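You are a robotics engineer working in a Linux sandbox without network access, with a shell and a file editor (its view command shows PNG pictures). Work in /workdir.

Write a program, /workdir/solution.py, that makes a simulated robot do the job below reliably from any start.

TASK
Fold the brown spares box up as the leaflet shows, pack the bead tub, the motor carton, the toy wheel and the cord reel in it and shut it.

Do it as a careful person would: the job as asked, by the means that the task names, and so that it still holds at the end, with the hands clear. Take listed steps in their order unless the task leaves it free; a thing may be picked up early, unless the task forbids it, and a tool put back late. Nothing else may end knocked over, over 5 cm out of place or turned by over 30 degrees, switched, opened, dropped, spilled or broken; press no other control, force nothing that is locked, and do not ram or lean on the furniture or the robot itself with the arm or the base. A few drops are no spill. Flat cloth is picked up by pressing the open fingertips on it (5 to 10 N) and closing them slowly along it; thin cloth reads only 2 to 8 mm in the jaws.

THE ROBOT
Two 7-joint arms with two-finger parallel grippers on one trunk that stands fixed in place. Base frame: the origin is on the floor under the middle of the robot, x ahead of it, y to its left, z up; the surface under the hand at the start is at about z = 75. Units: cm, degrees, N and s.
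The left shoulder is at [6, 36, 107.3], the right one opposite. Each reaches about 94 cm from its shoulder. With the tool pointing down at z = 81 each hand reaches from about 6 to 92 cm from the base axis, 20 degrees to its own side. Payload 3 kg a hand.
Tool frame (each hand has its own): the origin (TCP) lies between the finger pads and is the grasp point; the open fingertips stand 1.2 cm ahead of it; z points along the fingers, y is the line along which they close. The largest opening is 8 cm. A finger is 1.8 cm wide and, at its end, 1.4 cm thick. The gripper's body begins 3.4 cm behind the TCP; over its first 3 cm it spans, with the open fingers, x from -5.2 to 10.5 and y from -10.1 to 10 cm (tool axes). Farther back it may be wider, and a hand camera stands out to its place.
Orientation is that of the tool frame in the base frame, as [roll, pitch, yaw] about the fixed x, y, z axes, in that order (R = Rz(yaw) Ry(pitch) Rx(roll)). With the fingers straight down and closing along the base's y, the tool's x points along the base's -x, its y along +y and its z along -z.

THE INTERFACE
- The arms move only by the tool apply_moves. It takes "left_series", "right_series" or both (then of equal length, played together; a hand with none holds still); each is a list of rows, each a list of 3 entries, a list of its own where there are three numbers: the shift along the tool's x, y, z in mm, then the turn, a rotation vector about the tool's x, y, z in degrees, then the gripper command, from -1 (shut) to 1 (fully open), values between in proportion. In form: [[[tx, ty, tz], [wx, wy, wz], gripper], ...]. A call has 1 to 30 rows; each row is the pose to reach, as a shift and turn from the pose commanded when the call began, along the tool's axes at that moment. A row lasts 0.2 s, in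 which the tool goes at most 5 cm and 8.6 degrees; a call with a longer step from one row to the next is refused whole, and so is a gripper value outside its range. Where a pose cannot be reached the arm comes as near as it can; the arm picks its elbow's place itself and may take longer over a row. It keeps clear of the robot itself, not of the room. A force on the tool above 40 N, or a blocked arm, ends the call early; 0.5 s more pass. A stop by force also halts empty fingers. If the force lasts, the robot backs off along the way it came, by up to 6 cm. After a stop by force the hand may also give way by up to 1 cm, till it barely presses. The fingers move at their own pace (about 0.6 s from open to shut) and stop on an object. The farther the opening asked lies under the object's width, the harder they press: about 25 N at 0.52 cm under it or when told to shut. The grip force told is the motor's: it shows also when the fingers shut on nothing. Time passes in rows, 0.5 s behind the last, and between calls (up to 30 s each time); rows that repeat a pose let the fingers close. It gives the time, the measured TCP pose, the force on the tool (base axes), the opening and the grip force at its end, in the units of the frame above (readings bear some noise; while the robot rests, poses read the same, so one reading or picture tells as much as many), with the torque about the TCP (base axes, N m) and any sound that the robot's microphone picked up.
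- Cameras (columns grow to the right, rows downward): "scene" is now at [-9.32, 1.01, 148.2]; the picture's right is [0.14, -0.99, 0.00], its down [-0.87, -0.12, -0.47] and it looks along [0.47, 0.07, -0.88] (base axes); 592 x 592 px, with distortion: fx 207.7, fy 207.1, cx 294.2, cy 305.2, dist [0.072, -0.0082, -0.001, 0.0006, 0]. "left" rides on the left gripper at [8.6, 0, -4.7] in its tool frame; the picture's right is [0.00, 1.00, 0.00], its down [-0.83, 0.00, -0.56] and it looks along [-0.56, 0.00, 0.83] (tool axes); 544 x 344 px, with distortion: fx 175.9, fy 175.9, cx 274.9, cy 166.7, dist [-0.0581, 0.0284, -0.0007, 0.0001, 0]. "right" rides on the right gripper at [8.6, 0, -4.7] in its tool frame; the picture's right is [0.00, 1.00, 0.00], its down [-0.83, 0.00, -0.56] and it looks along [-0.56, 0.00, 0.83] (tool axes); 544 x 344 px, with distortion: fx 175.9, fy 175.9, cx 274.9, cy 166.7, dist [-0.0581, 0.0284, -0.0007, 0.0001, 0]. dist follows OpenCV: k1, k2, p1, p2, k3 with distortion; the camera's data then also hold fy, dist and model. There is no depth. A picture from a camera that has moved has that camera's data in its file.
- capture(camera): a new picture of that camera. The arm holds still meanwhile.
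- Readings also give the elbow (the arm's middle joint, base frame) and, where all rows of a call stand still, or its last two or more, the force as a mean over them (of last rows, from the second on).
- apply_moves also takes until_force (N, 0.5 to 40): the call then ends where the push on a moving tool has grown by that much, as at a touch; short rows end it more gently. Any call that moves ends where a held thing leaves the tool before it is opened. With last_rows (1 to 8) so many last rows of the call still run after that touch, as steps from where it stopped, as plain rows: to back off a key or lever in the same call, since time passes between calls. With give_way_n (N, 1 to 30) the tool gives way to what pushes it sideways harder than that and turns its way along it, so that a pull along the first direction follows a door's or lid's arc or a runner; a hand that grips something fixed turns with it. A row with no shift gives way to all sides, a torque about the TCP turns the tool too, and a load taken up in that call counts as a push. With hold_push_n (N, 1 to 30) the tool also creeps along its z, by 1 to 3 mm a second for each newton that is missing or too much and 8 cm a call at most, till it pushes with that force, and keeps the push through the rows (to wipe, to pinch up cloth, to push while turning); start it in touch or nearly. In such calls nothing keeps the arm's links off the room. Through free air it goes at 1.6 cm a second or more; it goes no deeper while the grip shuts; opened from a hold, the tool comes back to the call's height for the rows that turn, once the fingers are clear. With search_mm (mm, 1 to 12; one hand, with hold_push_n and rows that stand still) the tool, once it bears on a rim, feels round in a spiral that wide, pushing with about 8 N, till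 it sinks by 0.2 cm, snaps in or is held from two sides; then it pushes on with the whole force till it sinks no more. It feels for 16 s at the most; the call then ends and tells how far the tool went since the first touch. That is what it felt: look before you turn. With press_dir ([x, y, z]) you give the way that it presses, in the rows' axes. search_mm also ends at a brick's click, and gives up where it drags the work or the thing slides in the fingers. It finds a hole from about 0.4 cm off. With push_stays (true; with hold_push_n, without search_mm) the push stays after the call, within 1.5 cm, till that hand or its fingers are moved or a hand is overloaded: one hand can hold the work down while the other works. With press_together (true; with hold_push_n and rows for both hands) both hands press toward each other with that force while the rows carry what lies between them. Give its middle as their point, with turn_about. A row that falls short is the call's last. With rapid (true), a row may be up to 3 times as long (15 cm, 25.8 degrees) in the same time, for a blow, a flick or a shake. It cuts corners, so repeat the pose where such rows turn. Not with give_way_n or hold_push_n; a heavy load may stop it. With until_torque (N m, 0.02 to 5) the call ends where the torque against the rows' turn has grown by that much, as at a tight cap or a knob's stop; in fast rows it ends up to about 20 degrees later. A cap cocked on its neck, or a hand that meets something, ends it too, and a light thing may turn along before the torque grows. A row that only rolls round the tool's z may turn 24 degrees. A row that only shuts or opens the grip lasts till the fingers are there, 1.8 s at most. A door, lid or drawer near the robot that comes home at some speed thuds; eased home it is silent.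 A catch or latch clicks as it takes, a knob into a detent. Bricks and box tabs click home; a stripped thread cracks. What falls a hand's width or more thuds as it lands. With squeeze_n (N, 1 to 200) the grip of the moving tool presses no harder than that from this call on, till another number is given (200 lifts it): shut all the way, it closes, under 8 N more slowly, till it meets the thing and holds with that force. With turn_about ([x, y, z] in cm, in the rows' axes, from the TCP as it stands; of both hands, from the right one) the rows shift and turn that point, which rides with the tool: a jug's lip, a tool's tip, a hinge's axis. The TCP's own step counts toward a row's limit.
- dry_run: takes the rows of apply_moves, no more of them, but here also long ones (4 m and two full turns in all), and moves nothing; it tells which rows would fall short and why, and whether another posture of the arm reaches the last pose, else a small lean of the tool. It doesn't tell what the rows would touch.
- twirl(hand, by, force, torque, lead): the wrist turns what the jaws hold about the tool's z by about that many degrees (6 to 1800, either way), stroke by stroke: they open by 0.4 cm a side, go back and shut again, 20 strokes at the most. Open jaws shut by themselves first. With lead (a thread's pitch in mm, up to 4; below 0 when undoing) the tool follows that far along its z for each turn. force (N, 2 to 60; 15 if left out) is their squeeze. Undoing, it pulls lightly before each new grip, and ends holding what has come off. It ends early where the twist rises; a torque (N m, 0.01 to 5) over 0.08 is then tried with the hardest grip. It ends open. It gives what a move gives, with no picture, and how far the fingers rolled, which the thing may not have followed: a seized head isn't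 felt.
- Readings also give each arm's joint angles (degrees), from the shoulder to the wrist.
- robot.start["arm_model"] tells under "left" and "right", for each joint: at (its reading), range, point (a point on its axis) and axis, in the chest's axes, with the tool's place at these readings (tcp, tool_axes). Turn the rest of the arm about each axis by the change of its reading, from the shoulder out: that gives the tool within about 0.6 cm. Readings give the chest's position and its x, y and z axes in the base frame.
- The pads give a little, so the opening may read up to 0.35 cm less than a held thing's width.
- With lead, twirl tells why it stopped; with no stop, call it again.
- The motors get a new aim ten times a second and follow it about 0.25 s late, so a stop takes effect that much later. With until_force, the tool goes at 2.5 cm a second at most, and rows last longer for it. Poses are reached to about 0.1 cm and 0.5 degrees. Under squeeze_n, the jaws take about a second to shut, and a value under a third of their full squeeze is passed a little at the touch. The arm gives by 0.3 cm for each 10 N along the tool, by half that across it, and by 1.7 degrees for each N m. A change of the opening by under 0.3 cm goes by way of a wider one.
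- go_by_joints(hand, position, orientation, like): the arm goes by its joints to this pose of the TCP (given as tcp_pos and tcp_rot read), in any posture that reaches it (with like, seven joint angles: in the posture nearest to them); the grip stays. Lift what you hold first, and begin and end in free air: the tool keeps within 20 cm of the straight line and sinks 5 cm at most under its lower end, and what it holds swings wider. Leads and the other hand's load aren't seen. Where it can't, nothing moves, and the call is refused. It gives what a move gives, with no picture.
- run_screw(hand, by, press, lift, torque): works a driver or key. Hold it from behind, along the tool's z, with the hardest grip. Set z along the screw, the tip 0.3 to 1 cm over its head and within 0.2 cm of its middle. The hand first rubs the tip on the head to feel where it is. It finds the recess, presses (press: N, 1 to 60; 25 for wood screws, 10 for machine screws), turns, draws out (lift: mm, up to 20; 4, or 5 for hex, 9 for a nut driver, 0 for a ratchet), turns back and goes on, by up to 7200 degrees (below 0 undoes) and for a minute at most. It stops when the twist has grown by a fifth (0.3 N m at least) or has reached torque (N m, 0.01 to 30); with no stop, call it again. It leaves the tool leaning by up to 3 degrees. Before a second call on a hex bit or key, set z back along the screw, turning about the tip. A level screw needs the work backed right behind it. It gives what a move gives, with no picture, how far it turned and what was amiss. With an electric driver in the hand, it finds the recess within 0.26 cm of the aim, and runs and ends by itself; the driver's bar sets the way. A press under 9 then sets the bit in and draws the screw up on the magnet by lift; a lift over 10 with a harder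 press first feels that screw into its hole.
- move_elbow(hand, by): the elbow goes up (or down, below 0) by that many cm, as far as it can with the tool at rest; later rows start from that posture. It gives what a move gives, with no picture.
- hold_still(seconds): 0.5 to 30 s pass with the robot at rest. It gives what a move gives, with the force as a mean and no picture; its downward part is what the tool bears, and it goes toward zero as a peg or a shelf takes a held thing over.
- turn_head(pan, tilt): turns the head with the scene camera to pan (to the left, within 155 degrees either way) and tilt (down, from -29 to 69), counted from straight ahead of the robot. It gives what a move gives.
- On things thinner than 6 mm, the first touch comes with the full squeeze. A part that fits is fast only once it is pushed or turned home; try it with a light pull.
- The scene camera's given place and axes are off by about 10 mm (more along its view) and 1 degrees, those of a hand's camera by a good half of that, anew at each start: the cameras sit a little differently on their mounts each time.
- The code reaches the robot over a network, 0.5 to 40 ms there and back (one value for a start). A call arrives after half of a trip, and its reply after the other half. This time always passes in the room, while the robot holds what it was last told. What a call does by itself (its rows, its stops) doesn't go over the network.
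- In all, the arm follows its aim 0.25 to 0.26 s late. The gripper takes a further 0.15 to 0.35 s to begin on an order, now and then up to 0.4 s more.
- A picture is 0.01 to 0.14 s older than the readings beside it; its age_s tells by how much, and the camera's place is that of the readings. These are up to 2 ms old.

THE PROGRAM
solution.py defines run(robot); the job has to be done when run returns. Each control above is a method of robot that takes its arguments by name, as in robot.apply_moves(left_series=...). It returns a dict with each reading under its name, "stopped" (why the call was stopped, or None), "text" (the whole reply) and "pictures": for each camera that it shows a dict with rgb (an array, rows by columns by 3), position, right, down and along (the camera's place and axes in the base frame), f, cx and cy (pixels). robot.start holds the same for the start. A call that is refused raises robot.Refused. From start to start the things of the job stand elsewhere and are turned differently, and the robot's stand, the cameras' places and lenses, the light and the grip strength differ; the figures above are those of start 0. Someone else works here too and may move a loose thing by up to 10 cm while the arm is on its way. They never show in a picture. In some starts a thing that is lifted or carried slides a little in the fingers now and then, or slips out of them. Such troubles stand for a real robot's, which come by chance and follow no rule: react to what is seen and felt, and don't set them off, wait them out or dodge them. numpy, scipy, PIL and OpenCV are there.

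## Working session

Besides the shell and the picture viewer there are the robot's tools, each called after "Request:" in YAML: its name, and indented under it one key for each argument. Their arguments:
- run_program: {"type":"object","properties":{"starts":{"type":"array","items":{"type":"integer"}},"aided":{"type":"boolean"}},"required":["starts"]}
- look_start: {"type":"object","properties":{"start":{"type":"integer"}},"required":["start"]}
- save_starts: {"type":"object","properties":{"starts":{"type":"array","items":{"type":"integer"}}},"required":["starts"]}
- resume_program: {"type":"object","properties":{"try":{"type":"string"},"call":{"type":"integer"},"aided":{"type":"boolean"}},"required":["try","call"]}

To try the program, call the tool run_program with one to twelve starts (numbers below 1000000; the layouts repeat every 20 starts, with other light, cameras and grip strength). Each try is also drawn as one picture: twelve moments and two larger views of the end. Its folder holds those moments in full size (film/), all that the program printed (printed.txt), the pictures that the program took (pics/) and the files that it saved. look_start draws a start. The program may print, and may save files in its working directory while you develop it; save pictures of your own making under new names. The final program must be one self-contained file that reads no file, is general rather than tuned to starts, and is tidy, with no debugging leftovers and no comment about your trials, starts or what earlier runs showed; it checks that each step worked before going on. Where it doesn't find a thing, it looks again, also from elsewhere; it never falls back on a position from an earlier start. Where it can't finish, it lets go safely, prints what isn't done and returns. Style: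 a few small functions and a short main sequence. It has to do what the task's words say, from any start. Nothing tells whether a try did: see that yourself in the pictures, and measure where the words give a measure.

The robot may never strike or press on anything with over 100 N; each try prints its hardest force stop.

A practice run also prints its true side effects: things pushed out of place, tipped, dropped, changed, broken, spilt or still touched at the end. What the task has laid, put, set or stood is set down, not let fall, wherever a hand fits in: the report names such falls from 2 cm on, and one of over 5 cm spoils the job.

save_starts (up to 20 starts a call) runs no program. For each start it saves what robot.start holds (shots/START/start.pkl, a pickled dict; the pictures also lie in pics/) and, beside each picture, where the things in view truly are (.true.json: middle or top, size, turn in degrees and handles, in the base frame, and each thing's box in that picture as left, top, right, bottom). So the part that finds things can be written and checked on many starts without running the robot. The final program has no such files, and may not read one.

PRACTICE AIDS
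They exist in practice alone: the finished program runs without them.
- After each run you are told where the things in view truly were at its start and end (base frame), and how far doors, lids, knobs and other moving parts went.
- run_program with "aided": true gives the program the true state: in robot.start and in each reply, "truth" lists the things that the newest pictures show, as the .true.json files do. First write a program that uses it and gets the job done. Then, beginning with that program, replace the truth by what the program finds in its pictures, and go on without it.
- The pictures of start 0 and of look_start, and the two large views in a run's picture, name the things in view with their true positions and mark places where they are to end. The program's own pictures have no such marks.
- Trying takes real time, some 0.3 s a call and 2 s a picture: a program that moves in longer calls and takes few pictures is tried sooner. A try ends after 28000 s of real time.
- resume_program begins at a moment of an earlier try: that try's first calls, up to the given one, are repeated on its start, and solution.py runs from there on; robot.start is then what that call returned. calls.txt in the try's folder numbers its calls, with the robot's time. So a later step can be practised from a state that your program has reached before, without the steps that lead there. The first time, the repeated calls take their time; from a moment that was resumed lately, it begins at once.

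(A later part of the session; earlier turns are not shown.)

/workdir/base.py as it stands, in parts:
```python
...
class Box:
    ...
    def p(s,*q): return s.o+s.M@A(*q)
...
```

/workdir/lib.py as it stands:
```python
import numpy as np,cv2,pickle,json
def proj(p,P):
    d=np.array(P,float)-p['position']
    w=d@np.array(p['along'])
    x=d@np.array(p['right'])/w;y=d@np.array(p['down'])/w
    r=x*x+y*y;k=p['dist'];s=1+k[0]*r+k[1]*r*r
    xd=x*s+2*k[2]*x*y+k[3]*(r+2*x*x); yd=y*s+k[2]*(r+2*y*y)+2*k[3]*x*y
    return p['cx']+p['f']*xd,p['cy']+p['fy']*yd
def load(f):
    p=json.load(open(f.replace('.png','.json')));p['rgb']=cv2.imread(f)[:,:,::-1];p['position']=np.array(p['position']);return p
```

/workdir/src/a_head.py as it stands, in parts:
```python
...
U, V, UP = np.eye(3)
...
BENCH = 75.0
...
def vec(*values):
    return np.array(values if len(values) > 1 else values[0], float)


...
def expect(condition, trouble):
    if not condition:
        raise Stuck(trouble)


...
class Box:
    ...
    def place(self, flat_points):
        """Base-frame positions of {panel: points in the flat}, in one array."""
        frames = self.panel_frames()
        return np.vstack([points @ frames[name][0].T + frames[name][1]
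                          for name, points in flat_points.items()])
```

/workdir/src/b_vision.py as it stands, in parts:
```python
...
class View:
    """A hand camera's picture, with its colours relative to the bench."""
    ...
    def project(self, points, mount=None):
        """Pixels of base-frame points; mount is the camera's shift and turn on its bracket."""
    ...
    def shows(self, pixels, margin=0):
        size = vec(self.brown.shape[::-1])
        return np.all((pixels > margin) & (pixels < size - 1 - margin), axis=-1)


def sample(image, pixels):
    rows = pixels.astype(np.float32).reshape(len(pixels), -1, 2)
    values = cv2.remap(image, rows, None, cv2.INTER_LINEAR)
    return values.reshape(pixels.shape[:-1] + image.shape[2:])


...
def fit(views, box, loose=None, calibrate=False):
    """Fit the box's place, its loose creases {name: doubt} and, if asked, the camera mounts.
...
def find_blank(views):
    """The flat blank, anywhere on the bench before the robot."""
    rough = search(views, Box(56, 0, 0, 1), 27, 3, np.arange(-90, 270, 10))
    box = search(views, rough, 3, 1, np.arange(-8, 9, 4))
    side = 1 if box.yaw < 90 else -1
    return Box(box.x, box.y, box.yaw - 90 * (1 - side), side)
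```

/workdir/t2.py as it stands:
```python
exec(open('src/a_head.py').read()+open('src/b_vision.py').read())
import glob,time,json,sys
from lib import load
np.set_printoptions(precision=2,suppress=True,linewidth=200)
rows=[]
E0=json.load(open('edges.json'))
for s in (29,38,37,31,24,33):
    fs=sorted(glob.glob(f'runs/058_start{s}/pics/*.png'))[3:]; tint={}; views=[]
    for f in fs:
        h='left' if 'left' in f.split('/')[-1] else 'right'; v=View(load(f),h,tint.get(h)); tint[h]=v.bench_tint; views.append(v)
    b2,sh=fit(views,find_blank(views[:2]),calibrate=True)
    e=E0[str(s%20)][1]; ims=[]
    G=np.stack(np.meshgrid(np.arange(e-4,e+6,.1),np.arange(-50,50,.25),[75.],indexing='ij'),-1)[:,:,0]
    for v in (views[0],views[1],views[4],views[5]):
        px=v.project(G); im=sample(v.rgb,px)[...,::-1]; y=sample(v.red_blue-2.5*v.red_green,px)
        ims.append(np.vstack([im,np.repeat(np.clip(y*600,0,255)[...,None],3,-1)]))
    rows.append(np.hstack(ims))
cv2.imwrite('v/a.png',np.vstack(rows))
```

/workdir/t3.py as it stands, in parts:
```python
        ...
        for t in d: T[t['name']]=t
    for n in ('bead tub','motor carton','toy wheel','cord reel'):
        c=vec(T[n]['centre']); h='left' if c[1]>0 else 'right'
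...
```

```bash
cd /workdir; for r in 044 045 046 047 051 053 054 057; do echo == $r; cut -c1-230 runs/${r}_start19/printed.txt | head -24; grep -A12 "def main" runs/${r}_start19/solution.py; done
```

```text
== 044
3.0 1.6 0 0 -> [-7.98, 3.06] 1.68 4.2 [-0. -0.  3.] [90.5, 43.0, 124.2] -6.51 []
  slip 3 stopped in row 3 (left hand): the held t
3.0 1.15 0 0 -> [-7.84, 3.06] 1.29 9.6 [-0. -1.  0.] [90.5, 49.0, 123.6] -6.95 []
  slip 5 stopped in row 2 (left hand): the held t
  slip 6 stopped in row 7 (left hand): the held t
2.0 1.15 0 0 -> [-7.81, 2.48] 0.91 23.1 [ 2. -5. 19.] [90.4, 60.8, 118.7] -7.52 []
1.5 1.15 0 0 -> [-7.67, 2.36] 1.39 14.8 [ 3. -2. 25.] [89.4, 71.4, 102.3] -6.93 []
1.3 1.15 0.4 0 -> [-7.67, 2.36] 1.38 14.5 [-6. -2. 27.] [89.4, 71.3, 102.5] -6.94 []
1.3 1.15 -0.4 0 -> [-7.67, 2.35] 1.39 14.1 [14. -3. 33.] [89.4, 71.2, 102.7] -6.95 []
1.3 1.15 0.4 -0.15 -> [-7.71, 2.35] 1.36 13.7 [-8.  3. 26.] [89.4, 71.1, 102.9] -6.96 []
1.3 1.15 -0.4 -0.3 -> [-7.83, 2.37] 1.35 13.6 [ 7.  4. 31.] [89.4, 71.0, 103.1] -6.97 []
1.3 1.15 0.4 -0.45 -> [-7.95, 2.36] 1.34 13.1 [-8.  4. 26.] [89.5, 70.9, 103.4] -6.99 []
1.3 1.15 -0.4 -0.6 -> [-7.99, 2.35] 1.33 13.1 [10.  6. 29.] [89.5, 70.8, 103.6] -7.0 []
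1.3 1.15 0.4 -0.45 -> [-8.02, 2.39] 1.33 12.6 [-10.   0.  25.] [89.5, 70.7, 103.9] -7.02 []
1.3 1.15 -0.4 -0.3 -> [-8.01, 2.39] 1.33 12.5 [11. -4. 34.] [89.5, 70.6, 104.0] -7.02 []
1.3 1.15 0.4 0 -> [-7.87, 2.37] 1.33 12.4 [-6. -7. 27.] [89.5, 70.5, 104.2] -7.03 []
1.3 1.15 0 0 -> [-7.87, 2.37] 1.31 12.5 [ 5. -7. 31.] [89.6, 70.4, 104.3] -7.03 []
  slip 19 stopped in row 2 (left hand): the held t
23 end F[ 0.1 -8.1 14. ][-1. 0. 0.] L[ 0.2 21.7 1.7][-0. 0. 0.] FW=52 IW=73 LW=1 RBE=86 RFE=88 RS=87 WT=39 box[42.7,6.3,75.2],-177,0 289.1
def main(robot):
    b=Bot(robot); b.allow=5; B=locate(b); F,L=B.F,B.L; b.w[F]=1.0
    def go(z,w,u=0,v=0,n=1,speed=.7):
        b.move({F:[B.tool((u,-7.82+v,z),-UP,U,w)]*n},speed=speed)
        ex=[k[:60] for k in b.last['text'].split('\n') if not k.startswith(('left','right','chest','head','t:','stop'))]
        a=[b.truth[k]['now'] for k in('front wall','wall top','inner wall')]
        tab=-8.15-5.3*cos(a[0])-.67*cos(a[0]+a[1])-5.33*cos(sum(a))
        print(z,w,u,v,'->',B.inv(b.pose(F)[0])[1:].round(2).tolist(),b.last[F+'_width'],b.last[F+'_gripper_force'],(B.M.T@b.force(F)).round(),a,round(tab,2),ex)
    W=1.15
    go(3.0,1.6,speed=2); go(3.0,W,n=3); go(2.0,W); go(1.5,W)
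    for u,v in ((.4,0),(-.4,0),(.4,-.15),(-.4,-.3),(.4,-.45),(-.4,-.6),(.4,-.45),(-.4,-.3),(.4,0),(0,0)): go(1.3,W,u,v,speed=1.5)
    rise(b,F,1.2,3); b.grip(F,4); b.move({F:[B.tool((0,-8,14),-UP,U)]}); b.look('scene'); rep(b,B,'end')
== 045
3.0 0 0 0 0 -> [-7.82, 3.22] 1.02 6.7 [-2.  0.  7.] [90.5, 55.4, 121.3] -7.29 []
2.0 0 0 0 0 -> [-7.89, 2.47] 0.91 9.3 [ 2. -1. 15.] [90.5, 59.9, 119.5] -7.51 []
1.6 0 0 0 0 -> [-7.89, 2.45] 0.91 9.2 [ 5. -1. 26.] [90.5, 60.7, 118.8] -7.52 []
1.35 0 0 0 0 -> [-7.89, 2.43] 0.92 9.0 [ 6. -6. 32.] [90.4, 62.6, 117.1] -7.53 []
1.3 0 0 0 2 -> [-7.88, 2.35] 0.94 10.4 [ 5. -4. 31.] [90.5, 71.7, 108.4] -7.52 []
1.25 0 0 0 4 -> [-7.88, 2.31] 0.96 10.9 [ 5. -6. 29.] [90.5, 75.7, 104.6] -7.53 []
1.2 0 0 0 6 -> [-7.86, 2.28] 1.05 10.4 [ 5. -7. 32.] [90.5, 79.7, 100.7] -7.53 ['heard: click, click']
1.1 0 0 0 3 -> [-7.89, 2.28] 1.06 10.1 [ 6. -3. 34.] [89.6, 79.8, 100.5] -7.52 []
1.1 0 0 0 0 -> [-7.89, 2.27] 1.03 8.7 [ 5. -5. 34.] [89.6, 80.1, 99.4] -7.44 []
1.1 0 0 0 0 -> [-7.88, 2.26] 1.04 7.3 [ 5. -2. 34.] [89.6, 80.9, 98.7] -7.45 []
1.1 0 0 0 0 -> [-7.91, 2.25] 0.97 11.7 [ 5. -5. 35.] [89.6, 82.2, 98.2] -7.52 []
16 end F[ 0.1 -8.1 14. ][-0. -0. -0.] L[ 0.2 21.7 1.7][1. 1. 0.] FW=90 IW=98 LBE=88 LW=1 RBE=86 RFE=90 WT=81 box[42.7,5.2,75.2],-177,0 280.8
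def main(robot):
    b=Bot(robot); b.allow=5; B=locate(b); F,L=B.F,B.L; b.w[F]=1.0
    def go(z,w,u=0,v=0,n=1,speed=.7,roll=0,**kw):
        zz=-UP*cos(roll)-V*sin(roll)
        b.move({F:[B.tool((u,-7.82+v,z),zz,U,w)]*n},speed=speed,**kw)
        ex=[k[:60] for k in b.last['text'].split('\n') if not k.startswith(('left','right','chest','head','t:','stop'))]
        a=[b.truth[k]['now'] for k in('front wall','wall top','inner wall')]
        tab=-8.15-5.3*cos(a[0])-.67*cos(a[0]+a[1])-5.33*cos(sum(a))
        print(z,w,u,v,roll,'->',B.inv(b.pose(F)[0])[1:].round(2).tolist(),b.last[F+'_width'],b.last[F+'_gripper_force'],(B.M.T@b.force(F)).round(),a,round(tab,2),ex)
    go(3.0,0,speed=2,n=6,squeeze_n=9); go(2.0,0); go(1.6,0); go(1.35,0); go(1.3,0,roll=2); go(1.25,0,roll=4);  go(1.2,0,roll=6); go(1.1,0,roll=3); go(1.1,0,roll=0)
    go(1.1,0,n=5,squeeze_n=5); go(1.1,0,n=5,squeeze_n=14)
    rise(b,F,1.2,3); b.grip(F,4); b.move({F:[B.tool((0,-8,14),-UP,U)]}); b.look('scene'); rep(b,B,'end')
== 046
7 pitched F[ 0. -8.6 3.4][0. 0. 1.] L[ 0. 35.6 1.7][ 0. -0. 0.] FW=90 IW=100 LBE=88 LID=-1 LS=89 RBE=86 RFE=90 RS=89 WT=80 box[42.7,5.4,76.9],-177,12 290.9 [31.5, 18.6, 5.3, 148.2, 58.8, 9.5, -18.5] [49.8, 33.2, -49.1, 144.5, 85.4
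9 level F[-0. -7.9 3.4][ 0. -1. -0.] L[ 0. 33.1 2.3][-0. 0. -0.] FW=90 IW=100 LID=5 LS=89 LW=1 RFE=90 RS=89 WT=80 box[42.8,5.2,75.2],-177,0 293.1
12 up F[-0.1 -7.8 3.4][-0. -0. -0.] L[ 0.  5. 22.9][-1. 0. 0.] FL=3 FW=90 IW=100 LID=15 LS=89 LW=1 RFE=90 RS=89 WT=80 box[42.8,5.1,75.2],-177,1 302.5 [56.0, 19.7, -18.5, 148.0, 25.8, 14.6, 16.5] [76.5, -3.1, -35.5, 141.6, 62.1, 31
15 back creased F[-0. -7.8 3.4][ 0. 0. -0.] L[ 6. 38. 23.1][ 1. 0. -0.] BW=38 FL=1 FW=90 IW=101 LBE=89 LS=89 RBE=88 RFE=90 RS=89 WT=80 box[42.8,5.1,75.2],-177,0 309.2
19 turned F[ 0. -7.9 13.3][1. 1. 1.] L[33.1 -3.3 23.2][-0. -1. -1.] BW=38 FW=90 IW=101 LBE=88 LID=2 LS=89 RBE=88 RFE=90 RS=89 WT=78 box[42.0,0.0,75.1],-90,0 317.1 [132.5, 22.9, -76.5, 143.7, 38.9, 37.0, 114.8] [40.0, -39.6, -38.0,
20 before F[-17.5 17.3 14.9][-0. 0. 0.] L[17.4 17.5 15. ][1. 1. 1.] BW=38 FL=1 LBE=88 LID=2 LS=89 LW=1 RBE=88 RS=89 box[42.0,0.0,75.1],-90,0 321.6 [138.4, -26.8, -122.8, 131.9, 111.6, 21.6, -119.2] [118.6, -61.3, -108.0, 144.3, 5.
22 straddle F[-11.6 21.2 10.7][-0. 1. 0.] L[11.6 21.3 10.7][-0. -0. 1.] BW=38 FL=1 LBE=88 LID=2 LS=89 LW=1 RBE=88 RFE=90 RS=89 box[42.0,0.0,75.1],-90,0 323.3 [149.4, -43.5, -126.5, 116.9, 120.0, 12.3, -133.5] [134.0, -68.1, -114.6
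24 pinched F[-10.1 19.5 12.6][-4. 0. 1.] L[10. 19.6 12.6][4. 1. 2.] BW=33 FL=1 LBE=88 LID=7 LS=89 LW=36 RBE=88 RFE=90 RS=89 RW=51 box[41.2,-0.2,75.8],-85,4 328.3
  off by right 1.64 41.8 [163.3, -39.4, -131.5, 134.2, 24.7, -32.2, -23.9] 
right hand would fall short: row 1 (row 1: joint 1, 6 at its end (1 is at the shoulder); short by 1.7 cm and 41.0 degrees; another posture of the arm reaches the last pose)
26 swung F[-9.9 19.6 12.5][2. 1. 1.] L[ 9.1 19.3 13.1][-1. -1. 0.] BW=32 FL=1 LBE=88 LID=7 LS=89 LW=35 RBE=88 RFE=90 RS=89 RW=72 box[41.2,-0.5,76.0],-84,5 330.1 [150.1, -39.6, -125.5, 119.3, 125.5, 13.3, -135.1] [163.3, -39.4, -13
  off by right 0.93 22.2 [163.2, -39.8, -130.1, 133.3, 29.3, -32.4, -27.9] 
every row is in reach
aborted
def main(robot):
    b=Bot(robot); b.allow=1; B=locate(b); F,L=B.F,B.L
    b.grip(F,3,squeeze_n=200); rise(b,L,4)
    back_up(b,B); B=true_box(b)
    turn(b,B,42,0); B=true_box(b)
    wings(b,B)
== 047
4 home F[-24.  8. 28.][-0. 1. 0.] L[24. 8. 28.][ 0. 0. -0.] FL=1 LBE=88 LID=2 LS=89 LW=1 RBE=88 RFE=90 RS=89 box[42.0,0.0,75.1],-90,0 327.7 [3.2, -13.1, 11.7, 139.2, 3.5, 53.7, 12.6] [2.1, -13.2, 12.8, 139.3, 3.7, 53.6, 12.4]
5 before F[-17.4 17.8 14.7][-0. 0. 0.] L[17.5 17.9 14.7][0. 0. 0.] BW=38 FL=1 LBE=88 LID=2 LS=89 LW=1 RBE=88 RS=89 box[42.0,0.0,75.1],-90,0 330.0 [9.8, 15.6, 3.6, 133.1, 111.8, 38.3, -105.5] [8.6, 15.7, 4.7, 132.9, 111.4, 38.1, -1
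7 straddle F[-11.4 21.6 10.3][ 1. -0. 0.] L[11.6 21.6 10.3][ 0. -1. 0.] BW=38 FL=1 LBE=88 LID=2 LS=89 LW=1 RBE=88 RS=89 box[42.0,0.0,75.1],-90,0 331.7 [13.8, 28.2, 5.4, 120.6, 117.9, 34.6, -108.4] [12.7, 28.2, 6.3, 120.7, 117.5, 3
9 pinched F[-9.8 20.2 12. ][-5. 0. -0.] L[ 9.8 20.3 11.9][ 7. -0. -1.] BW=38 FL=1 LBE=88 LID=2 LS=89 LW=45 RBE=88 RS=89 RW=28 box[41.8,0.3,75.3],-90,1 336.7
10 swung F[-9.7 20.1 12. ][-3. -0. 0.] L[ 7.6 19.9 12.4][ 4. -1. 0.] BW=35 FL=1 LBE=88 LID=5 LS=89 LW=42 RBE=88 RS=89 RW=97 box[41.7,0.0,75.4],-88,2 341.4 [15.3, 25.1, 6.5, 122.5, 119.9, 32.4, -108.0] [102.9, 72.9, -69.0, 119.6, 5
12 swung F[-7.8 19.9 12.3][-5. -1. 2.] L[ 9.7 20.1 12. ][ 4. -0. -1.] BW=37 FL=1 LBE=88 LID=3 LS=89 LW=106 RBE=88 RS=89 RW=47 box[41.8,-0.1,75.3],-89,1 349.0 [102.7, 72.7, -69.0, 119.6, 59.2, 23.9, 13.8] [74.1, 39.7, -55.3, 126.8,
17 open F[-14.9 19.7 12.5][2. 0. 1.] L[ 9.6 20.1 12. ][-0. 0. 0.] BW=37 FL=1 LBE=88 LID=2 LS=89 LW=53 RBE=88 RS=89 RW=45 box[41.8,0.1,75.1],-89,0 356.1
18 inserted F[-7.5 21.1 11.2][-25.  1.  3.] L[11. 20.2 12. ][24. -1. 1.] BW=33 FL=1 LBE=88 LID=17 LS=89 LW=118 RBE=88 RS=89 RW=42 box[41.9,-0.2,77.7],-95,13 359.1 [49.5, 48.2, -42.0, 115.6, 121.9, 95.4, -95.6] [73.9, 39.3, -56.0, 
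20 closed F[-7.5 21.2 10.9][-25.  2.  1.] L[11. 20.2 12. ][25. -1. 2.] BW=31 FL=1 LBE=88 LID=18 LS=89 LW=120 RBE=88 RS=89 RW=41 box[41.8,-0.4,77.8],-94,14 361.1
24 open F[-5.9 20.9 11. ][ 1. -0. 1.] L[14.9 19.8 12.5][ 0. 0. -0.] BW=35 FL=1 LBE=88 LID=5 LS=89 LW=67 RBE=88 RS=89 RW=45 box[41.2,-3.6,75.1],-94,0 365.6
25 inserted F[-6.9 21.1 10.9][-16. -0.  0.] L[ 6.9 21. 11.2][17. 1. 0.] BW=32 FL=1 LBE=88 LID=9 LS=89 LW=167 RBE=88 RS=89 RW=45 box[40.7,1.8,75.7],-88,3 368.6 [48.8, 48.9, -40.8, 114.7, 122.5, 96.3, -95.5] [50.5, 49.3, -42.7, 115.
27 closed F[-6.9 21.1 11. ][-17.  0.  1.] L[ 6.9 21.1 11. ][16. 1. 0.] BW=32 FL=1 LBE=88 LID=8 LS=89 LW=167 RBE=88 RS=89 RW=45 box[40.7,1.8,75.6],-88,2 370.0
30 wings F[-15.9 19.5 12.8][-1. 0. 0.] L[15.9 19.5 12.8][0. 0. 1.] BW=36 FL=1 LBE=88 LID=5 LS=89 LW=145 RBE=88 RS=89 RW=44 box[39.9,12.6,75.2],-94,0 379.6
def main(robot):
    b=Bot(robot); b.allow=1; b.side=1; B=locate(b); F,L=B.F,B.L
    wings(b,B)
== 051
7 pitched F[ 0. -8.5 3.4][1. 1. 2.] L[ 0. 35.6 1.8][ 0. -0. 0.] FW=90 IW=100 LBE=88 LID=-1 LS=89 RBE=86 RFE=90 RS=89 WT=80 box[42.7,5.3,76.9],-177,13 290.8 [31.4, 18.5, 5.5, 148.1, 59.7, 9.5, -19.0] [50.1, 33.3, -49.5, 144.5, 85.6
9 level F[-0. -7.8 3.5][ 0. -1. 3.] L[-0. 33.1 2.3][ 0. 1. -1.] FW=90 IW=100 LID=4 LS=89 LW=1 RFE=90 RS=89 WT=80 box[42.8,5.2,75.2],-177,0 292.9
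12 up F[-0. -7.9 3.5][-1. -1. 4.] L[-0.2 2.9 22.3][-3. 5. -0.] FL=-7 FW=90 IW=100 LID=22 LS=89 LW=1 RFE=90 RS=89 WT=80 box[42.9,5.2,75.3],-176,1 302.6 [55.9, 19.6, -18.6, 148.2, 26.0, 14.6, 16.7] [78.5, 0.5, -35.6, 139.0, 65.9, 31
15 back creased F[-0. -7.8 3.5][-1. -0. 4.] L[-0. 34. 27.1][-0. -0. -0.] BW=40 FW=90 IW=100 LBE=89 LS=89 RBE=88 RFE=90 RS=89 WT=80 box[42.8,5.1,75.2],-177,0 309.3
19 straddle F[ 0.1 -7.9 3.4][ 0. -0. 3.] L[ 0. 28.8 12.7][-0. 0. -1.] FW=90 IW=100 LID=6 LS=89 LW=1 RFE=90 RS=89 WT=80 box[42.8,5.1,75.2],-177,0 315.4 [56.1, 19.7, -18.6, 148.1, 25.7, 14.4, 16.7] [20.5, -2.2, -3.1, 156.5, 23.1, 25
20 pinched F[ 0. -8.  3.5][-0. -2. 4.] L[-0. 25.4 13.6][-1. 3. 3.] FL=42 FW=90 IW=100 LID=12 LS=89 LW=1 RFE=90 RS=89 WT=80 box[42.8,5.2,75.1],-177,0 320.0
22 swung F[ 0.1 -7.8 3.4][0. 3. 3.] L[-0. 23.7 12.9][ 1. -1. 0.] FL=107 FW=90 IW=101 LID=8 LS=89 LW=1 RFE=90 RS=89 WT=80 box[42.8,5.1,75.2],-177,0 322.9 [55.8, 19.7, -18.3, 148.0, 26.0, 14.4, 16.5] [33.1, 18.4, 8.2, 129.9, -43.0, 
25 flap F[ 0.1 -7.9 3.4][-1. 1. 1.] L[ 0.1 23.3 22.7][-0. 0. -1.] FL=54 FW=90 IW=101 LBE=89 LID=8 LS=89 RBE=88 RFE=90 RS=89 WT=79 box[42.8,5.1,75.2],-177,0 327.8
31 turned F[ 0.1 -7.8 13.5][-0. 1. 0.] L[28.8 9.6 30. ][-0. -0. -1.] BW=31 FW=90 IW=101 LBE=88 LID=8 LS=89 RBE=88 RFE=90 RS=89 WT=78 box[35.1,0.0,75.1],-90,0 337.1 [154.1, 25.1, -88.8, 149.9, 43.7, 38.2, 118.8] [6.0, -26.0, 4.4, 1
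39 pinched F[-9.5 20.5 10.1][-6. 0. 0.] L[ 9.5 20.5 10.1][ 7. -1. -2.] BW=30 FL=53 LBE=88 LID=5 LS=89 LW=42 RBE=88 RS=89 RW=45 box[34.9,-0.1,75.4],-88,2 357.1
40 swung F[-9.2 20.5 10.2][2. 1. 0.] L[ 7.5 20.2 10.5][-2. 0. 0.] BW=30 FL=53 LBE=88 LID=8 LS=89 LW=41 RBE=88 RS=89 RW=108 box[34.8,-0.4,75.9],-88,4 362.1 [8.6, 21.8, 15.9, 131.2, 124.4, 31.1, -111.4] [112.3, 72.5, -69.8, 126.6, 5
42 swung F[-7.8 20.2 10.6][-6. -3. 4.] L[ 9.6 20.4 10.1][ 6. 3. -4.] BW=29 FL=53 LBE=88 LID=7 LS=89 LW=106 RBE=88 RS=89 RW=55 box[34.7,-0.4,75.8],-88,3 370.3 [112.2, 71.5, -69.5, 127.4, 55.4, 28.8, 19.1] [84.0, 38.2, -59.7, 136.3,
44 raised F[-9.4 18.1 12.7][-3. -1. 1.] L[ 9.4 18.1 12.7][ 3. -0. -1.] BW=41 FL=53 LBE=88 LID=6 LS=89 LW=48 RBE=88 RS=89 RW=53 box[34.7,-0.3,75.3],-88,1 381.7
46 open F[-13.1 14.7 15.7][-1. -0. -1.] L[13. 14.8 15.7][1. 1. 0.] BW=40 FL=53 LBE=88 LID=6 LS=89 LW=49 RBE=88 RS=89 RW=51 box[34.7,0.0,75.1],-89,0 384.5
al 44.45379746835443
48 pushed F[-9.7 19. 11.7][-4. -0. 1.] L[ 9.7 19. 11.7][ 4. -1. -0.] BW=41 FL=53 LBE=88 LID=6 LS=89 LW=93 RBE=88 RS=89 RW=91 box[34.5,0.1,75.3],-90,1 389.5
50 inserted F[-7. 19.2 11.5][-6. 1. 0.] L[ 7. 19.3 11.4][ 5. -1. -1.] BW=35 FL=53 LBE=88 LID=8 LS=89 LW=141 RBE=88 RS=89 RW=95 WT=78 box[34.1,2.8,75.6],-92,3 391.7 [-50.1, 64.0, 63.4, 129.1, 70.0, 35.3, -113.5] [-48.7, 64.8, 63.0,
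  slip 51 stopped in row 2 (left hand): the held t
53 closed F[-7.1 19.3 11.4][-8. 1. 0.] L[ 7.2 19.2 11.4][ 8. -0. -0.] BW=38 FL=53 LBE=88 LID=6 LS=89 LW=170 RBE=88 RS=89 RW=88 WT=78 box[34.0,3.0,75.6],-92,3 395.0
1.34 1.29
56 wings F[-14.2 18.6 12.2][-0. 0. -0.] L[14.2 18.5 12.2][ 0. -0. 0.] BW=38 FL=53 LBE=88 LID=7 LS=89 LW=92 RBE=88 RS=89 RW=55 WT=78 box[34.5,6.8,75.1],-88,0 405.4
def main(robot):
    b=Bot(robot); b.allow=1; B=locate(b); F,L=B.F,B.L
    b.grip(F,3,squeeze_n=200); rise(b,L,4)
    back_up(b,B); B=true_box(b)
    flap(b,B)
    turn(b,B,35,0); B=true_box(b)
    wings(b,B); B=true_box(b)
    overfold(b,B)
== 053
1 start F[-9.4 18.1 12.7][-6. 1. 1.] L[ 9.4 18.2 12.7][ 5. -1. -1.] BW=41 FL=53 LBE=88 LID=6 LS=89 LW=49 RBE=88 RS=89 RW=52 WT=78 box[34.9,-0.3,75.2],-88,1 383.3
3 pushed F[-9.3 18. 12.6][-3. -0. 0.] L[ 9.6 18.9 11.6][ 2. -0. -0.] BW=41 FL=53 LBE=88 LID=6 LS=89 LW=52 RBE=88 RS=89 RW=85 WT=78 box[34.3,0.1,75.4],-91,2 389.5
4 inserted F[-9.3 18. 12.6][-4. -0. -0.] L[ 6.9 18.6 11.7][ 3. -1. 0.] BW=38 FL=53 LBE=88 LID=9 LS=89 LW=48 RBE=88 RS=89 RW=135 WT=78 box[34.6,-0.4,75.3],-88,1 391.8 [-37.1, 32.4, 60.3, 133.9, 158.3, 21.0, -168.0] [-49.7, 67.9, 61
6 closed F[-9.2 18.1 12.6][-1. 1. -0.] L[ 6.9 18.8 11.5][ 1. -0. -0.] BW=39 FL=53 LBE=88 LID=7 LS=89 LW=50 RBE=88 RS=89 RW=172 WT=78 box[34.5,-0.3,75.3],-90,1 395.3
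0.3 0.56
8 pushed F[-9.7 18.9 11.6][-2. 1. -1.] L[ 6.9 18.8 11.6][ 4. -1. 0.] BW=40 FL=53 LBE=88 LID=6 LS=89 LW=83 RBE=88 RS=89 RW=172 WT=78 box[34.4,-0.5,75.4],-88,1 402.2
9 inserted F[-7. 18.8 11.8][-4. -0. 0.] L[ 7. 18.9 11.5][ 3. 1. -1.] BW=40 FL=53 LBE=88 LID=6 LS=89 LW=134 RBE=88 RS=89 RW=172 WT=78 box[34.6,-0.3,75.3],-90,1 403.9 [-49.6, 67.2, 61.7, 125.9, 59.8, 42.7, -109.4] [-49.5, 67.9, 61.6
11 closed F[-6.9 18.9 11.6][-2. -1. 1.] L[ 6.9 18.8 11.5][2. 1. 0.] BW=39 FL=53 LBE=88 LID=7 LS=89 LW=172 RBE=88 RS=89 RW=172 WT=78 box[34.4,-0.3,75.3],-89,1 407.4
0.56 0.55
13 opened F[-6.9 17.4 13.1][-0. -0. 0.] L[ 6.9 17.3 13. ][-1. -1. -1.] BW=38 FL=53 LBE=88 LID=7 LS=89 LW=101 RBE=88 RS=89 RW=104 WT=78 box[34.2,-0.1,75.1],-86,0 413.6
17 wings F[-14.5 17.6 13. ][-0. 0. 0.] L[14.3 17.5 12.9][-1. -1. 0.] BW=38 FL=53 LBE=88 LID=7 LS=89 LW=101 RBE=88 RS=89 RW=104 box[34.2,-0.1,75.1],-86,0 415.5
def main(robot):
    b=Bot(robot); b.allow=1; b.side=1; B=Box(35,0,90,1); b.look('scene'); rep(b,B,'start')
    overfold(b,B)
== 054
1 start F[-13.3 19.3 12.9][-1. 0. 0.] L[15.5 17.2 12.9][ 0. -1. -0.] BW=38 FL=53 LBE=88 LID=7 LS=89 LW=101 RBE=88 RS=89 RW=104 WT=78 box[34.2,-0.1,75.1],-86,0 415.6
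13 carried F[ 0.1 -7.8 13.4][ 0. 0. -0.] L[-0. 30. 30.][ 0. -1. 0.] BW=38 FL=53 LBE=88 LID=7 LS=89 LW=100 RBE=88 RS=89 RW=103 box[40.1,0.0,75.1],-180,0 443.0 [-49.8, -55.9, 92.9, 142.8, 69.8, 61.7, -6.4] [5.4, -35.6, 4.4, 155.6, 3
16 ready F[-0. -9.9 4.3][ 1. -0. -1.] L[ 0. 27.9 19.6][0. 1. 0.] BW=38 FL=71 LBE=88 LID=9 LS=89 LW=100 RBE=88 RS=89 RW=103 box[40.1,0.1,75.2],-179,0 448.7 [-99.5, -41.6, 124.6, 149.5, 118.7, 89.0, 20.7] [-4.1, -15.8, 30.4, 154.8, 
18 upright F[-0. -9.9 4.3][-0. 0. -0.] L[-0.  7.2 21.9][-0. -0. 3.] BW=60 FL=54 FW=90 IW=103 LBE=88 LID=61 LS=89 LW=100 RS=89 RW=103 WT=76 box[40.2,-0.1,75.1],-179,0 453.0 [-99.4, -41.6, 124.6, 149.4, 118.7, 88.9, 20.8] [6.4, 6.5,
  STOP 19 stopped in row 7 (right hand): the force on the tool passed its limit at 52 N (the reading
20 over F[-0.1 -9.9 4.3][-1. 1. -1.] L[-0.1 6.1 19.5][-1. 0. -0.] BW=76 FL=54 FW=90 IW=103 LBE=89 LID=51 LS=92 LW=101 RS=92 RW=104 WT=76 box[40.4,0.0,75.2],-179,0 455.0 [-99.5, -41.6, 124.5, 149.4, 118.7, 89.0, 20.8] [7.2, 10.0, 4
  STOP 21 stopped in row 8 (right hand): the force on the tool passed its limit at 49 N (the reading
aborted
def main(robot):
    b=Bot(robot); b.allow=1; b.side=1; B=locate(b); rep(b,B,'start')
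    b.move({h:[(b.cmd[h][0]+B.d(su*8,-4,14),)] for su,h in ((1,B.L),(-1,B.F))})
    home(b,B.L,A(40,-30,105),-U); home(b,B.F,A(30,15,100),B.d(U)); B=locate(b)
    C=Box(40,0,0,1); carry(b,B,C); B=true_box(b)
    shut(b,B)
== 057
1 start F[ 0.1 -7.8 13.3][-0. -0. 0.] L[ 0.1 30. 30. ][-0. -0. -0.] FL=53 FW=90 IW=103 LBE=88 LFE=90 LS=89 RBE=88 RFE=90 RS=89 WT=76 box[40.1,0.0,75.1],-180,0 443.0
6 ready F[ 0. -9.9 4.2][0. 0. 1.] L[-0. 30.7 6. ][0. 1. 0.] FL=53 FW=90 IW=103 LFE=90 LID=7 LS=89 RFE=90 RS=89 RW=103 WT=76 box[40.1,0.0,75.1],-180,0 452.0 [-96.5, -44.1, 122.4, 149.8, 120.2, 91.1, 22.2] [20.4, 12.4, -26.1, 154.5,
8 upright F[ 0. -9.8 4.2][ 0. 0. -1.] L[-0. 16.7 6. ][0. 1. 1.] BW=40 FW=90 IW=103 LBE=88 LFE=90 LID=53 LW=100 RBE=88 RFE=90 WT=76 box[40.0,0.0,75.1],180,0 454.3 [-96.5, -44.1, 122.4, 149.8, 120.3, 91.1, 22.2] [31.2, 12.6, -12.4, 
10 wall up F[ 0. -9.9 4.2][ 1. -1. -1.] L[ 0. 11.4 7. ][-1. 1. 0.] BW=70 FW=90 IW=103 LBE=88 LFE=90 LID=56 LW=100 RBE=88 RFE=90 WT=76 box[40.0,-0.1,75.4],180,2 457.1 [-96.5, -44.1, 122.4, 149.7, 120.2, 91.1, 22.2] [35.1, 12.3, -7.
12 over F[ 0. -9.8 4.2][-0. -2. -0.] L[0. 8.7 7.1][-1. 1. 0.] BW=82 FW=90 IW=103 LBE=89 LFE=90 LID=57 LW=100 RBE=89 RFE=90 WT=76 box[40.0,0.0,75.1],180,0 458.8 [-96.5, -44.1, 122.4, 149.8, 120.2, 91.1, 22.2] [36.9, 13.4, -5.8, 148
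14 low F[ 0. -9.8 4.2][0. 1. 0.] L[-0.1 5.8 7.2][-0. 1. 2.] BW=88 FL=53 FW=90 IW=104 LBE=89 LFE=90 LID=69 RBE=89 RFE=90 WT=76 box[40.0,0.0,75.1],180,0 461.0
16 free F[ 0. -13.5 10.7][ 0. -0. -0.] L[-0.1 5.8 7.2][-0. 1. 1.] BW=87 FL=53 FW=90 IW=104 LBE=89 LID=70 LW=100 RBE=89 RW=103 WT=76 box[40.0,0.0,75.1],180,0 463.2
17 flap half F[ 0. -8.8 9.8][ 1. -0. 0.] L[-0.1 5.8 7.2][ 1. 2. -0.] BW=86 FL=74 FW=90 IW=104 LBE=89 LFE=90 LID=71 RBE=89 RFE=90 WT=76 box[40.0,0.0,75.1],180,0 465.6
19 flap in F[-0. -7.5 8.4][ 1. -4. 1.] L[-0.1 5.9 7.2][-1. 3. 0.] BW=86 FL=108 FW=90 IW=104 LBE=89 LFE=90 LID=74 RBE=89 RFE=90 WT=76 box[40.0,-0.1,75.1],180,0 467.1
20 entered F[ 0. -8.1 7.3][ 0. -3. -2.] L[-0.1 5.9 6.1][ 0. 3. 10.] BW=86 FL=99 FW=90 IW=104 LBE=89 LFE=90 LID=79 RBE=89 RFE=90 WT=76 box[40.0,-0.1,75.2],180,0 468.7
22 left F[ 0.1 -13.4  8.3][-1. -0. 0.] L[-0.  5.8 5.8][0. 0. 3.] BW=87 FL=93 FW=90 IW=104 LBE=89 LFE=90 LID=81 LW=100 RBE=89 WT=76 box[39.9,0.0,75.1],180,0 470.4
24 down F[ 0. -13.4  8.3][-0. 0. -1.] L[-0.  5.7 4.3][0. 0. 2.] BW=88 FL=87 FW=90 IW=104 LBE=90 LID=93 LW=100 RBE=90 RW=103 WT=76 box[39.9,0.0,75.1],180,0 472.0
26 released F[ 0. -13.4  8.3][-0. 0. 0.] L[ 0. 13.8 16.2][-1. 0. 0.] BW=88 FL=87 FW=90 IW=104 LBE=90 LFE=90 LID=93 RBE=90 RFE=90 WT=76 box[39.9,0.0,75.1],180,0 475.5
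28 end F[ 0. -13.4  8.3][ 0. -0. -0.] L[ 0. 13.8 16.2][-0. -1. 0.] BW=88 FL=87 FW=90 IW=104 LBE=90 LFE=90 LID=93 RBE=90 RFE=90 WT=76 box[39.9,0.0,75.1],180,0 496.1
def main(robot):
    b=Bot(robot); b.allow=1; b.side=1; B=locate(b); rep(b,B,'start')
    shut(b,B)
```

```bash
cd /workdir; cat > src/c_things.py <<'E'


# name: tint of its top (red over green, red over blue), that patch's sides, height, width in the jaws
THINGS = {
    'bead tub': ((0.18, -0.7), (4.6, 4.6), 2.6, 4.6),
    'motor carton': ((-0.48, -1.0), (4.0, 5.6), 2.6, 4.0),
    'toy wheel': ((0.16, 1.1), (2.5, 2.6), 2.0, 5.4),
    'cord reel': ((0.96, 1.0), (3.8, 3.8), 2.6, 3.8)}


def spot(views, name, base=0.0, step=0.15):
    """A thing's (x, y, direction of its long side) by the colour of its top, or None."""
    tint, sides, height, _ = THINGS[name]
    grid = np.mgrid[15:95:step, -80:80:step, 0:1][..., 0].transpose(1, 2, 0)
    found = []
    for view in views:
        pixels = view.project(grid + (BENCH + base + height) * UP)
        share = (view.red_green * tint[0] + view.red_blue * tint[1]) / np.dot(tint, tint)
        stray = abs(view.red_green * tint[1] - view.red_blue * tint[0]) / np.dot(tint, tint)
        mask = (sample(share, pixels) > 0.55) & (sample(stray, pixels) < 0.25)
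        for blob in cv2.findContours(np.uint8(mask), cv2.RETR_EXTERNAL, cv2.CHAIN_APPROX_NONE)[0]:
            corners = cv2.boxPoints(cv2.minAreaRect(blob))[:, ::-1] * step + grid[0, 0, :2]
            short, long = sorted(np.diff(corners[:3], axis=0), key=np.linalg.norm)
            misfit = abs(np.log((np.linalg.norm([short, long], axis=1) + step) / sides)).sum()
            if misfit < 0.8 and view.shows(pixels[blob[:, 0, 1], blob[:, 0, 0]], 3).all():
                found.append((misfit, *corners.mean(0), np.degrees(np.arctan2(*long[::-1]))))
    return vec(min(found)[1:]) if found else None


def bench_edge(views):
    """The x of the bench's front edge, along which runs a pale yellow strip."""
    grid = np.mgrid[15:55:0.1, -50:50:0.5, 0:1][..., 0].transpose(1, 2, 0) + BENCH * UP
    yellow = []
    for view in views:
        pixels = view.project(grid)
        tint = np.clip(sample(view.red_blue - 2.5 * view.red_green, pixels), -0.2, 0.3)
        near = abs(grid[..., 1] - view.picture['position'][1]) < 25
        yellow.append(np.ma.array(tint, mask=~(near & view.shows(pixels, 3))))
    profile = np.ma.median(np.ma.hstack(yellow), axis=1).filled(np.nan)
    strip = np.correlate(profile, np.repeat([-1 / 16, 1 / 24, -1 / 16], [8, 24, 8]))
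    expect(np.nanmax(strip) > 0.04, 'the edge of the bench was not found')
    return grid[np.nanargmax(strip) + 8, 0, 0]
E
cat > t4.py <<'E'
exec(open('src/a_head.py').read()+open('src/b_vision.py').read()+open('src/c_things.py').read())
import glob,time,json,sys
from lib import load
np.set_printoptions(precision=2,suppress=True,linewidth=200)
E0=json.load(open('edges.json'))
for s in (29,38,37,31,24,33):
    T={}
    for f in glob.glob(f'shots/{s%20}/pics/*.true.json'):
        d=json.load(open(f)); d=d if isinstance(d,list) else d.get('things',d)
        for t in d: T[t['name']]=t
    fs=sorted(glob.glob(f'runs/058_start{s}/pics/*.png'))[3:]; tint={}; views=[]
    for f in fs:
        h='left' if 'left' in f.split('/')[-1] else 'right'; v=View(load(f),h,tint.get(h)); tint[h]=v.bench_tint; views.append(v)
    b2,sh=fit(views,find_blank(views[:2]),calibrate=True)
    t=time.time()
    print(s,'edge',round(E0[str(s%20)][1],1),vec([bench_edge(v) for v in (views[:2],views[2:4],views[4:5],views[5:],views[4:])]),round(time.time()-t,2))
    t=time.time()
    for n in THINGS:
        r=[spot(v,n) for v in (views[:2],views)]
        print('  ',n,*[None if p is None else vec(*(p[:2]-T[n]['centre'][:2]),(p[2]-T[n]['yaw']+90)%180-90) for p in r])
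    print(time.time()-t)
E
python3 t4.py
```

```text
29 edge 41.3 [39.3 40.7 40.3 21.6 40.2] 0.05
   bead tub [-0.8 -0.3 49. ] [-0.65 -0.3  49.  ]
   motor carton [-0.93 -0.6  -2.27] [-0.51 -0.63 -1.19]
   toy wheel [ -0.61   1.14 -43.  ] [ -0.31   0.69 -43.  ]
   cord reel [ -0.21   0.39 -13.  ] [ -0.21   0.39 -13.  ]
1.1005799770355225Traceback (most recent call last):
  File "/workdir/t4.py", line 16, in <module>
    print(s,'edge',round(E0[str(s%20)][1],1),vec([bench_edge(v) for v in (views[:2],views[2:4],views[4:5],views[5:],views[4:])]),round(time.time()-t,2))
                                                  ~~~~~~~~~~^^^
  File "<string>", line 328, in bench_edge
  File "<string>", line 49, in expect
Stuck: the edge of the bench was not found
```

```bash
cd /workdir; python3 t2.py; cat > t5.py <<'E'
exec(open('src/a_head.py').read()+open('src/b_vision.py').read()+open('src/c_things.py').read())
import glob,time,json,sys,pickle
from lib import load
import matplotlib; matplotlib.use('Agg'); import matplotlib.pyplot as plt
E0=json.load(open('edges.json'))
fig,ax=plt.subplots(6,3,figsize=(18,14))
for r,s in enumerate((29,38,37,31,24,33)):
    fs=sorted(glob.glob(f'runs/058_start{s}/pics/*.png'))[3:]; tint={}; views=[]
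    for f in fs:
        h='left' if 'left' in f.split('/')[-1] else 'right'; v=View(load(f),h,tint.get(h)); tint[h]=v.bench_tint; views.append(v)
    b2,sh=fit(views,find_blank(views[:2]),calibrate=True)
    e=E0[str(s%20)][1]
    grid = np.mgrid[e-6:e+8:0.1, -50:50:0.5, 0:1][..., 0].transpose(1, 2, 0) + BENCH * UP
    for v in (views[0],views[1],views[4],views[5]):
        px=v.project(grid); ok=v.shows(px,3)&(abs(grid[...,1]-v.picture['position'][1])<25)
        for c,im in enumerate((v.red_blue-2.5*v.red_green,np.log(v.rgb.sum(-1)+10),v.red_green)):
            ax[r,c].plot(grid[:,0,0],np.ma.median(np.ma.array(sample(im,px),mask=~ok),axis=1))
plt.tight_layout(); plt.savefig('v/b.png',dpi=80)
E
python3 t5.py
```

```text
[ WARN:0@7.179] global loadsave.cpp:1063 imwrite_ Unsupported depth image for selected encoder is fallbacked to CV_8U.
Traceback (most recent call last):
  File "/workdir/t5.py", line 4, in <module>
    import matplotlib; matplotlib.use('Agg'); import matplotlib.pyplot as plt
    ^^^^^^^^^^^^^^^^^
ModuleNotFoundError: No module named 'matplotlib'
```

View /workdir/v/a.png

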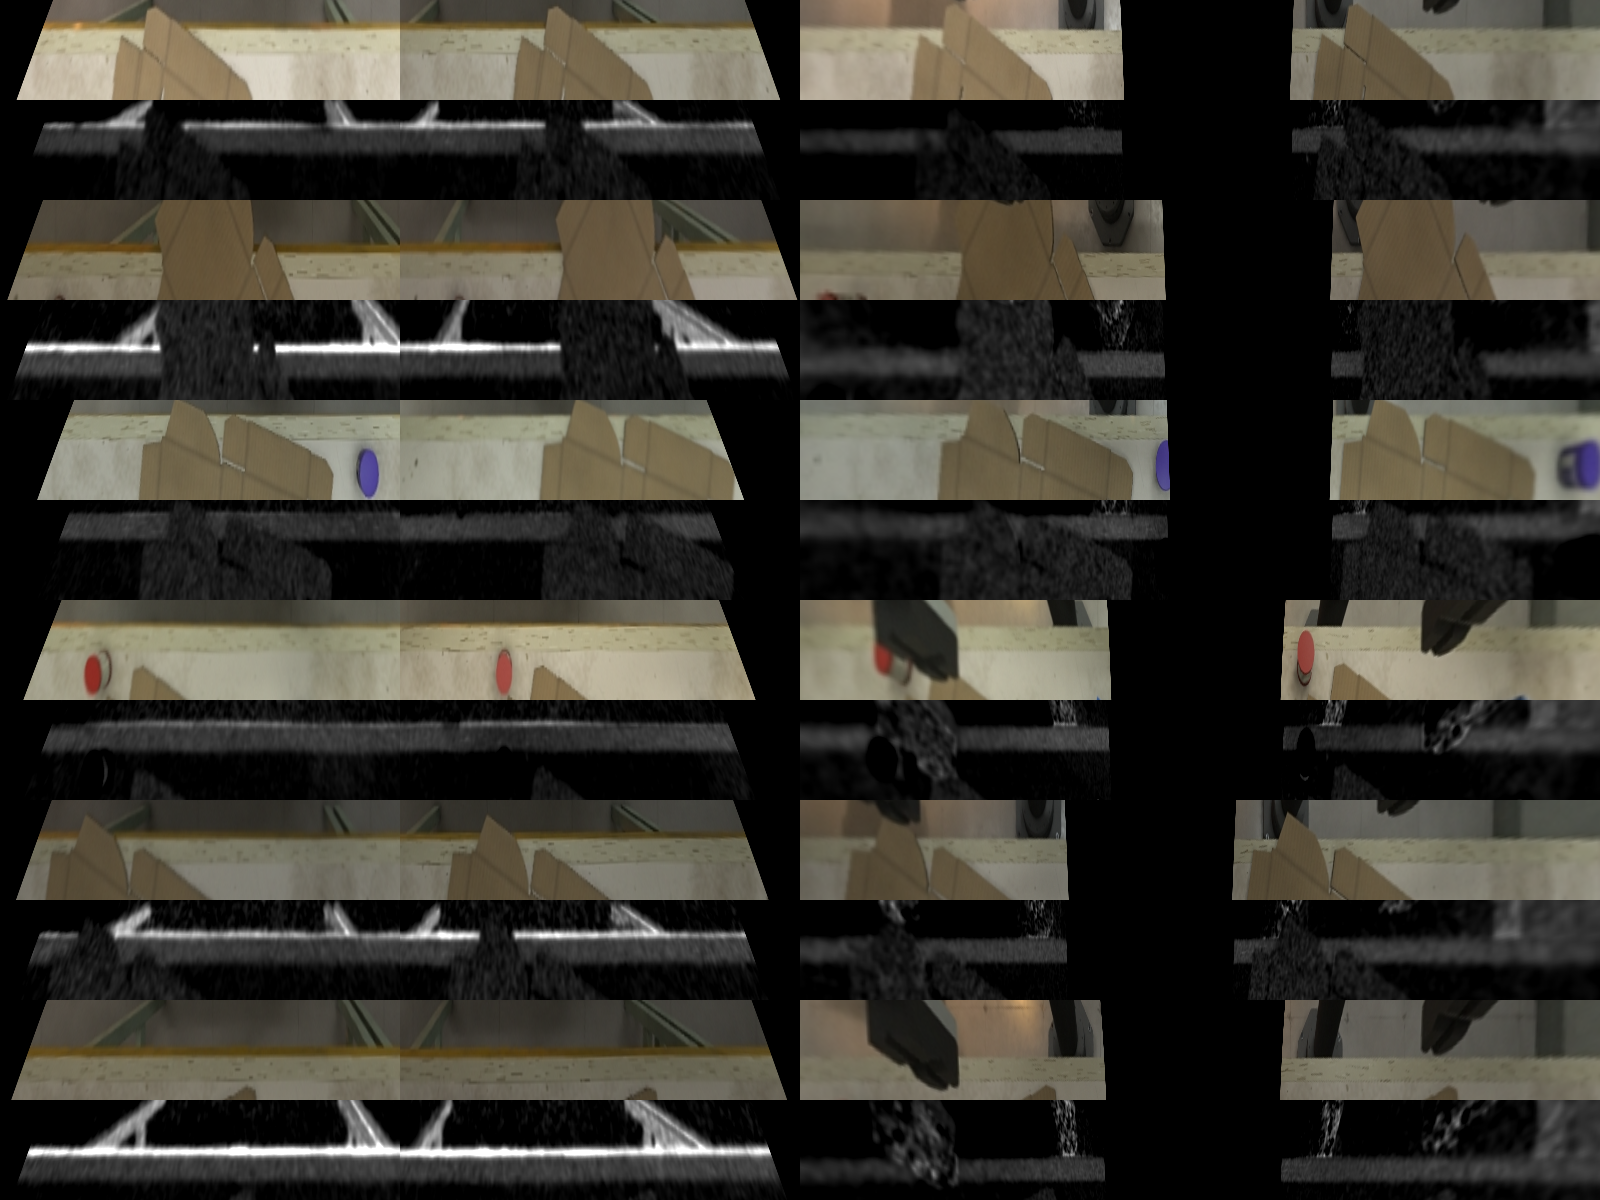

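View /workdir/v/b.png

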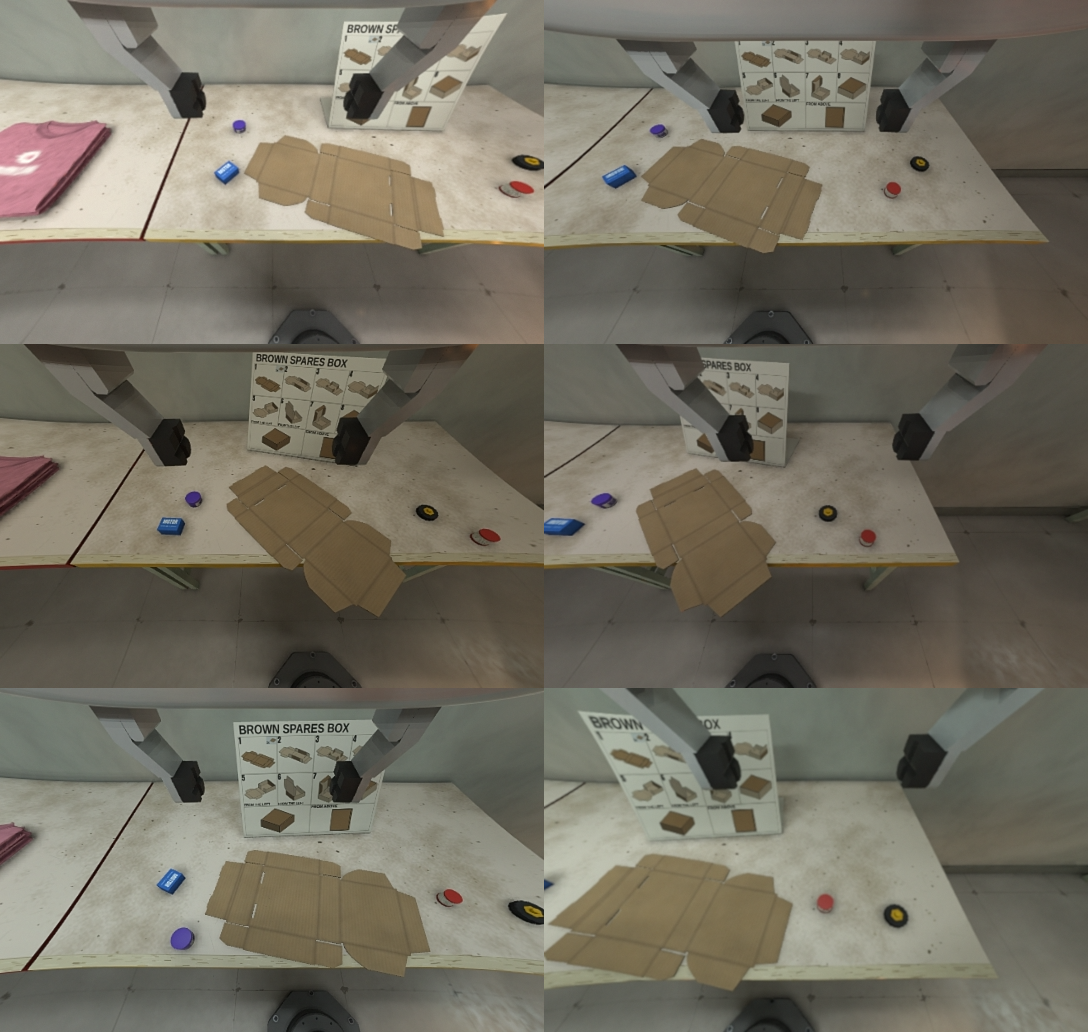

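```bash
cd /workdir; python3 - <<'E'
s=open('src/c_things.py').read()
i=s.index('def bench_edge')
s=s[:i]+'''def bench_edge(views):
    """The x of the bench's front edge: a pale yellow strip with the darker floor before it."""
    grid = np.mgrid[15:55:0.1, -50:50:0.5, 0:1][..., 0].transpose(1, 2, 0) + BENCH * UP
    yellow, light = [], []
    for view in views:
        pixels = view.project(grid)
        hidden = (sample(view.brown, pixels) > 0.5) | ~view.shows(pixels, 3)
        yellow.append(np.ma.array(sample(view.red_blue - 2.5 * view.red_green, pixels), mask=hidden))
        light.append(np.ma.array(np.log(sample(view.rgb, pixels).sum(-1) + 12), mask=hidden))
    yellow, light = (np.ma.median(np.ma.hstack(rows), axis=1).filled(np.nan) for rows in (yellow, light))
    strip = np.correlate(yellow, np.repeat([-1 / 16, 1 / 24, -1 / 16], [8, 24, 8]))
    rise = np.correlate(light, np.repeat([-1 / 8, 1 / 8, 0], [8, 8, 24]))
    score = np.nan_to_num(np.clip(strip, 0, 0.1) * np.clip(rise, 0, None))
    expect(score.max() > 0.003, 'the edge of the bench was not found')
    return grid[np.argmax(score) + 8, 0, 0]
'''
open('src/c_things.py','w').write(s)
E
sed -i 's/    return grid\[np.argmax(score) + 8, 0, 0\]/    return grid[np.argmax(score) + 8, 0, 0]/' src/c_things.py
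sed "s/^exec(\(.*\))$/exec((\1).replace('    return grid[np.argmax','    print(round(score.max(),3),round(np.sort(score[abs(np.arange(len(score))-score.argmax())>15])[-1],3),end=\" | \");return grid[np.argmax'))/" t4.py > t5.py; python3 t5.py
```

```text
Traceback (most recent call last):
  File "/workdir/t5.py", line 16, in <module>
    print(s,'edge',round(E0[str(s%20)][1],1),vec([bench_edge(v) for v in (views[:2],views[2:4],views[4:5],views[5:],views[4:])]),round(time.time()-t,2))
                                                  ~~~~~~~~~~^^^
  File "<string>", line 330, in bench_edge
  File "<string>", line 49, in expect
Stuck: the edge of the bench was not found
```

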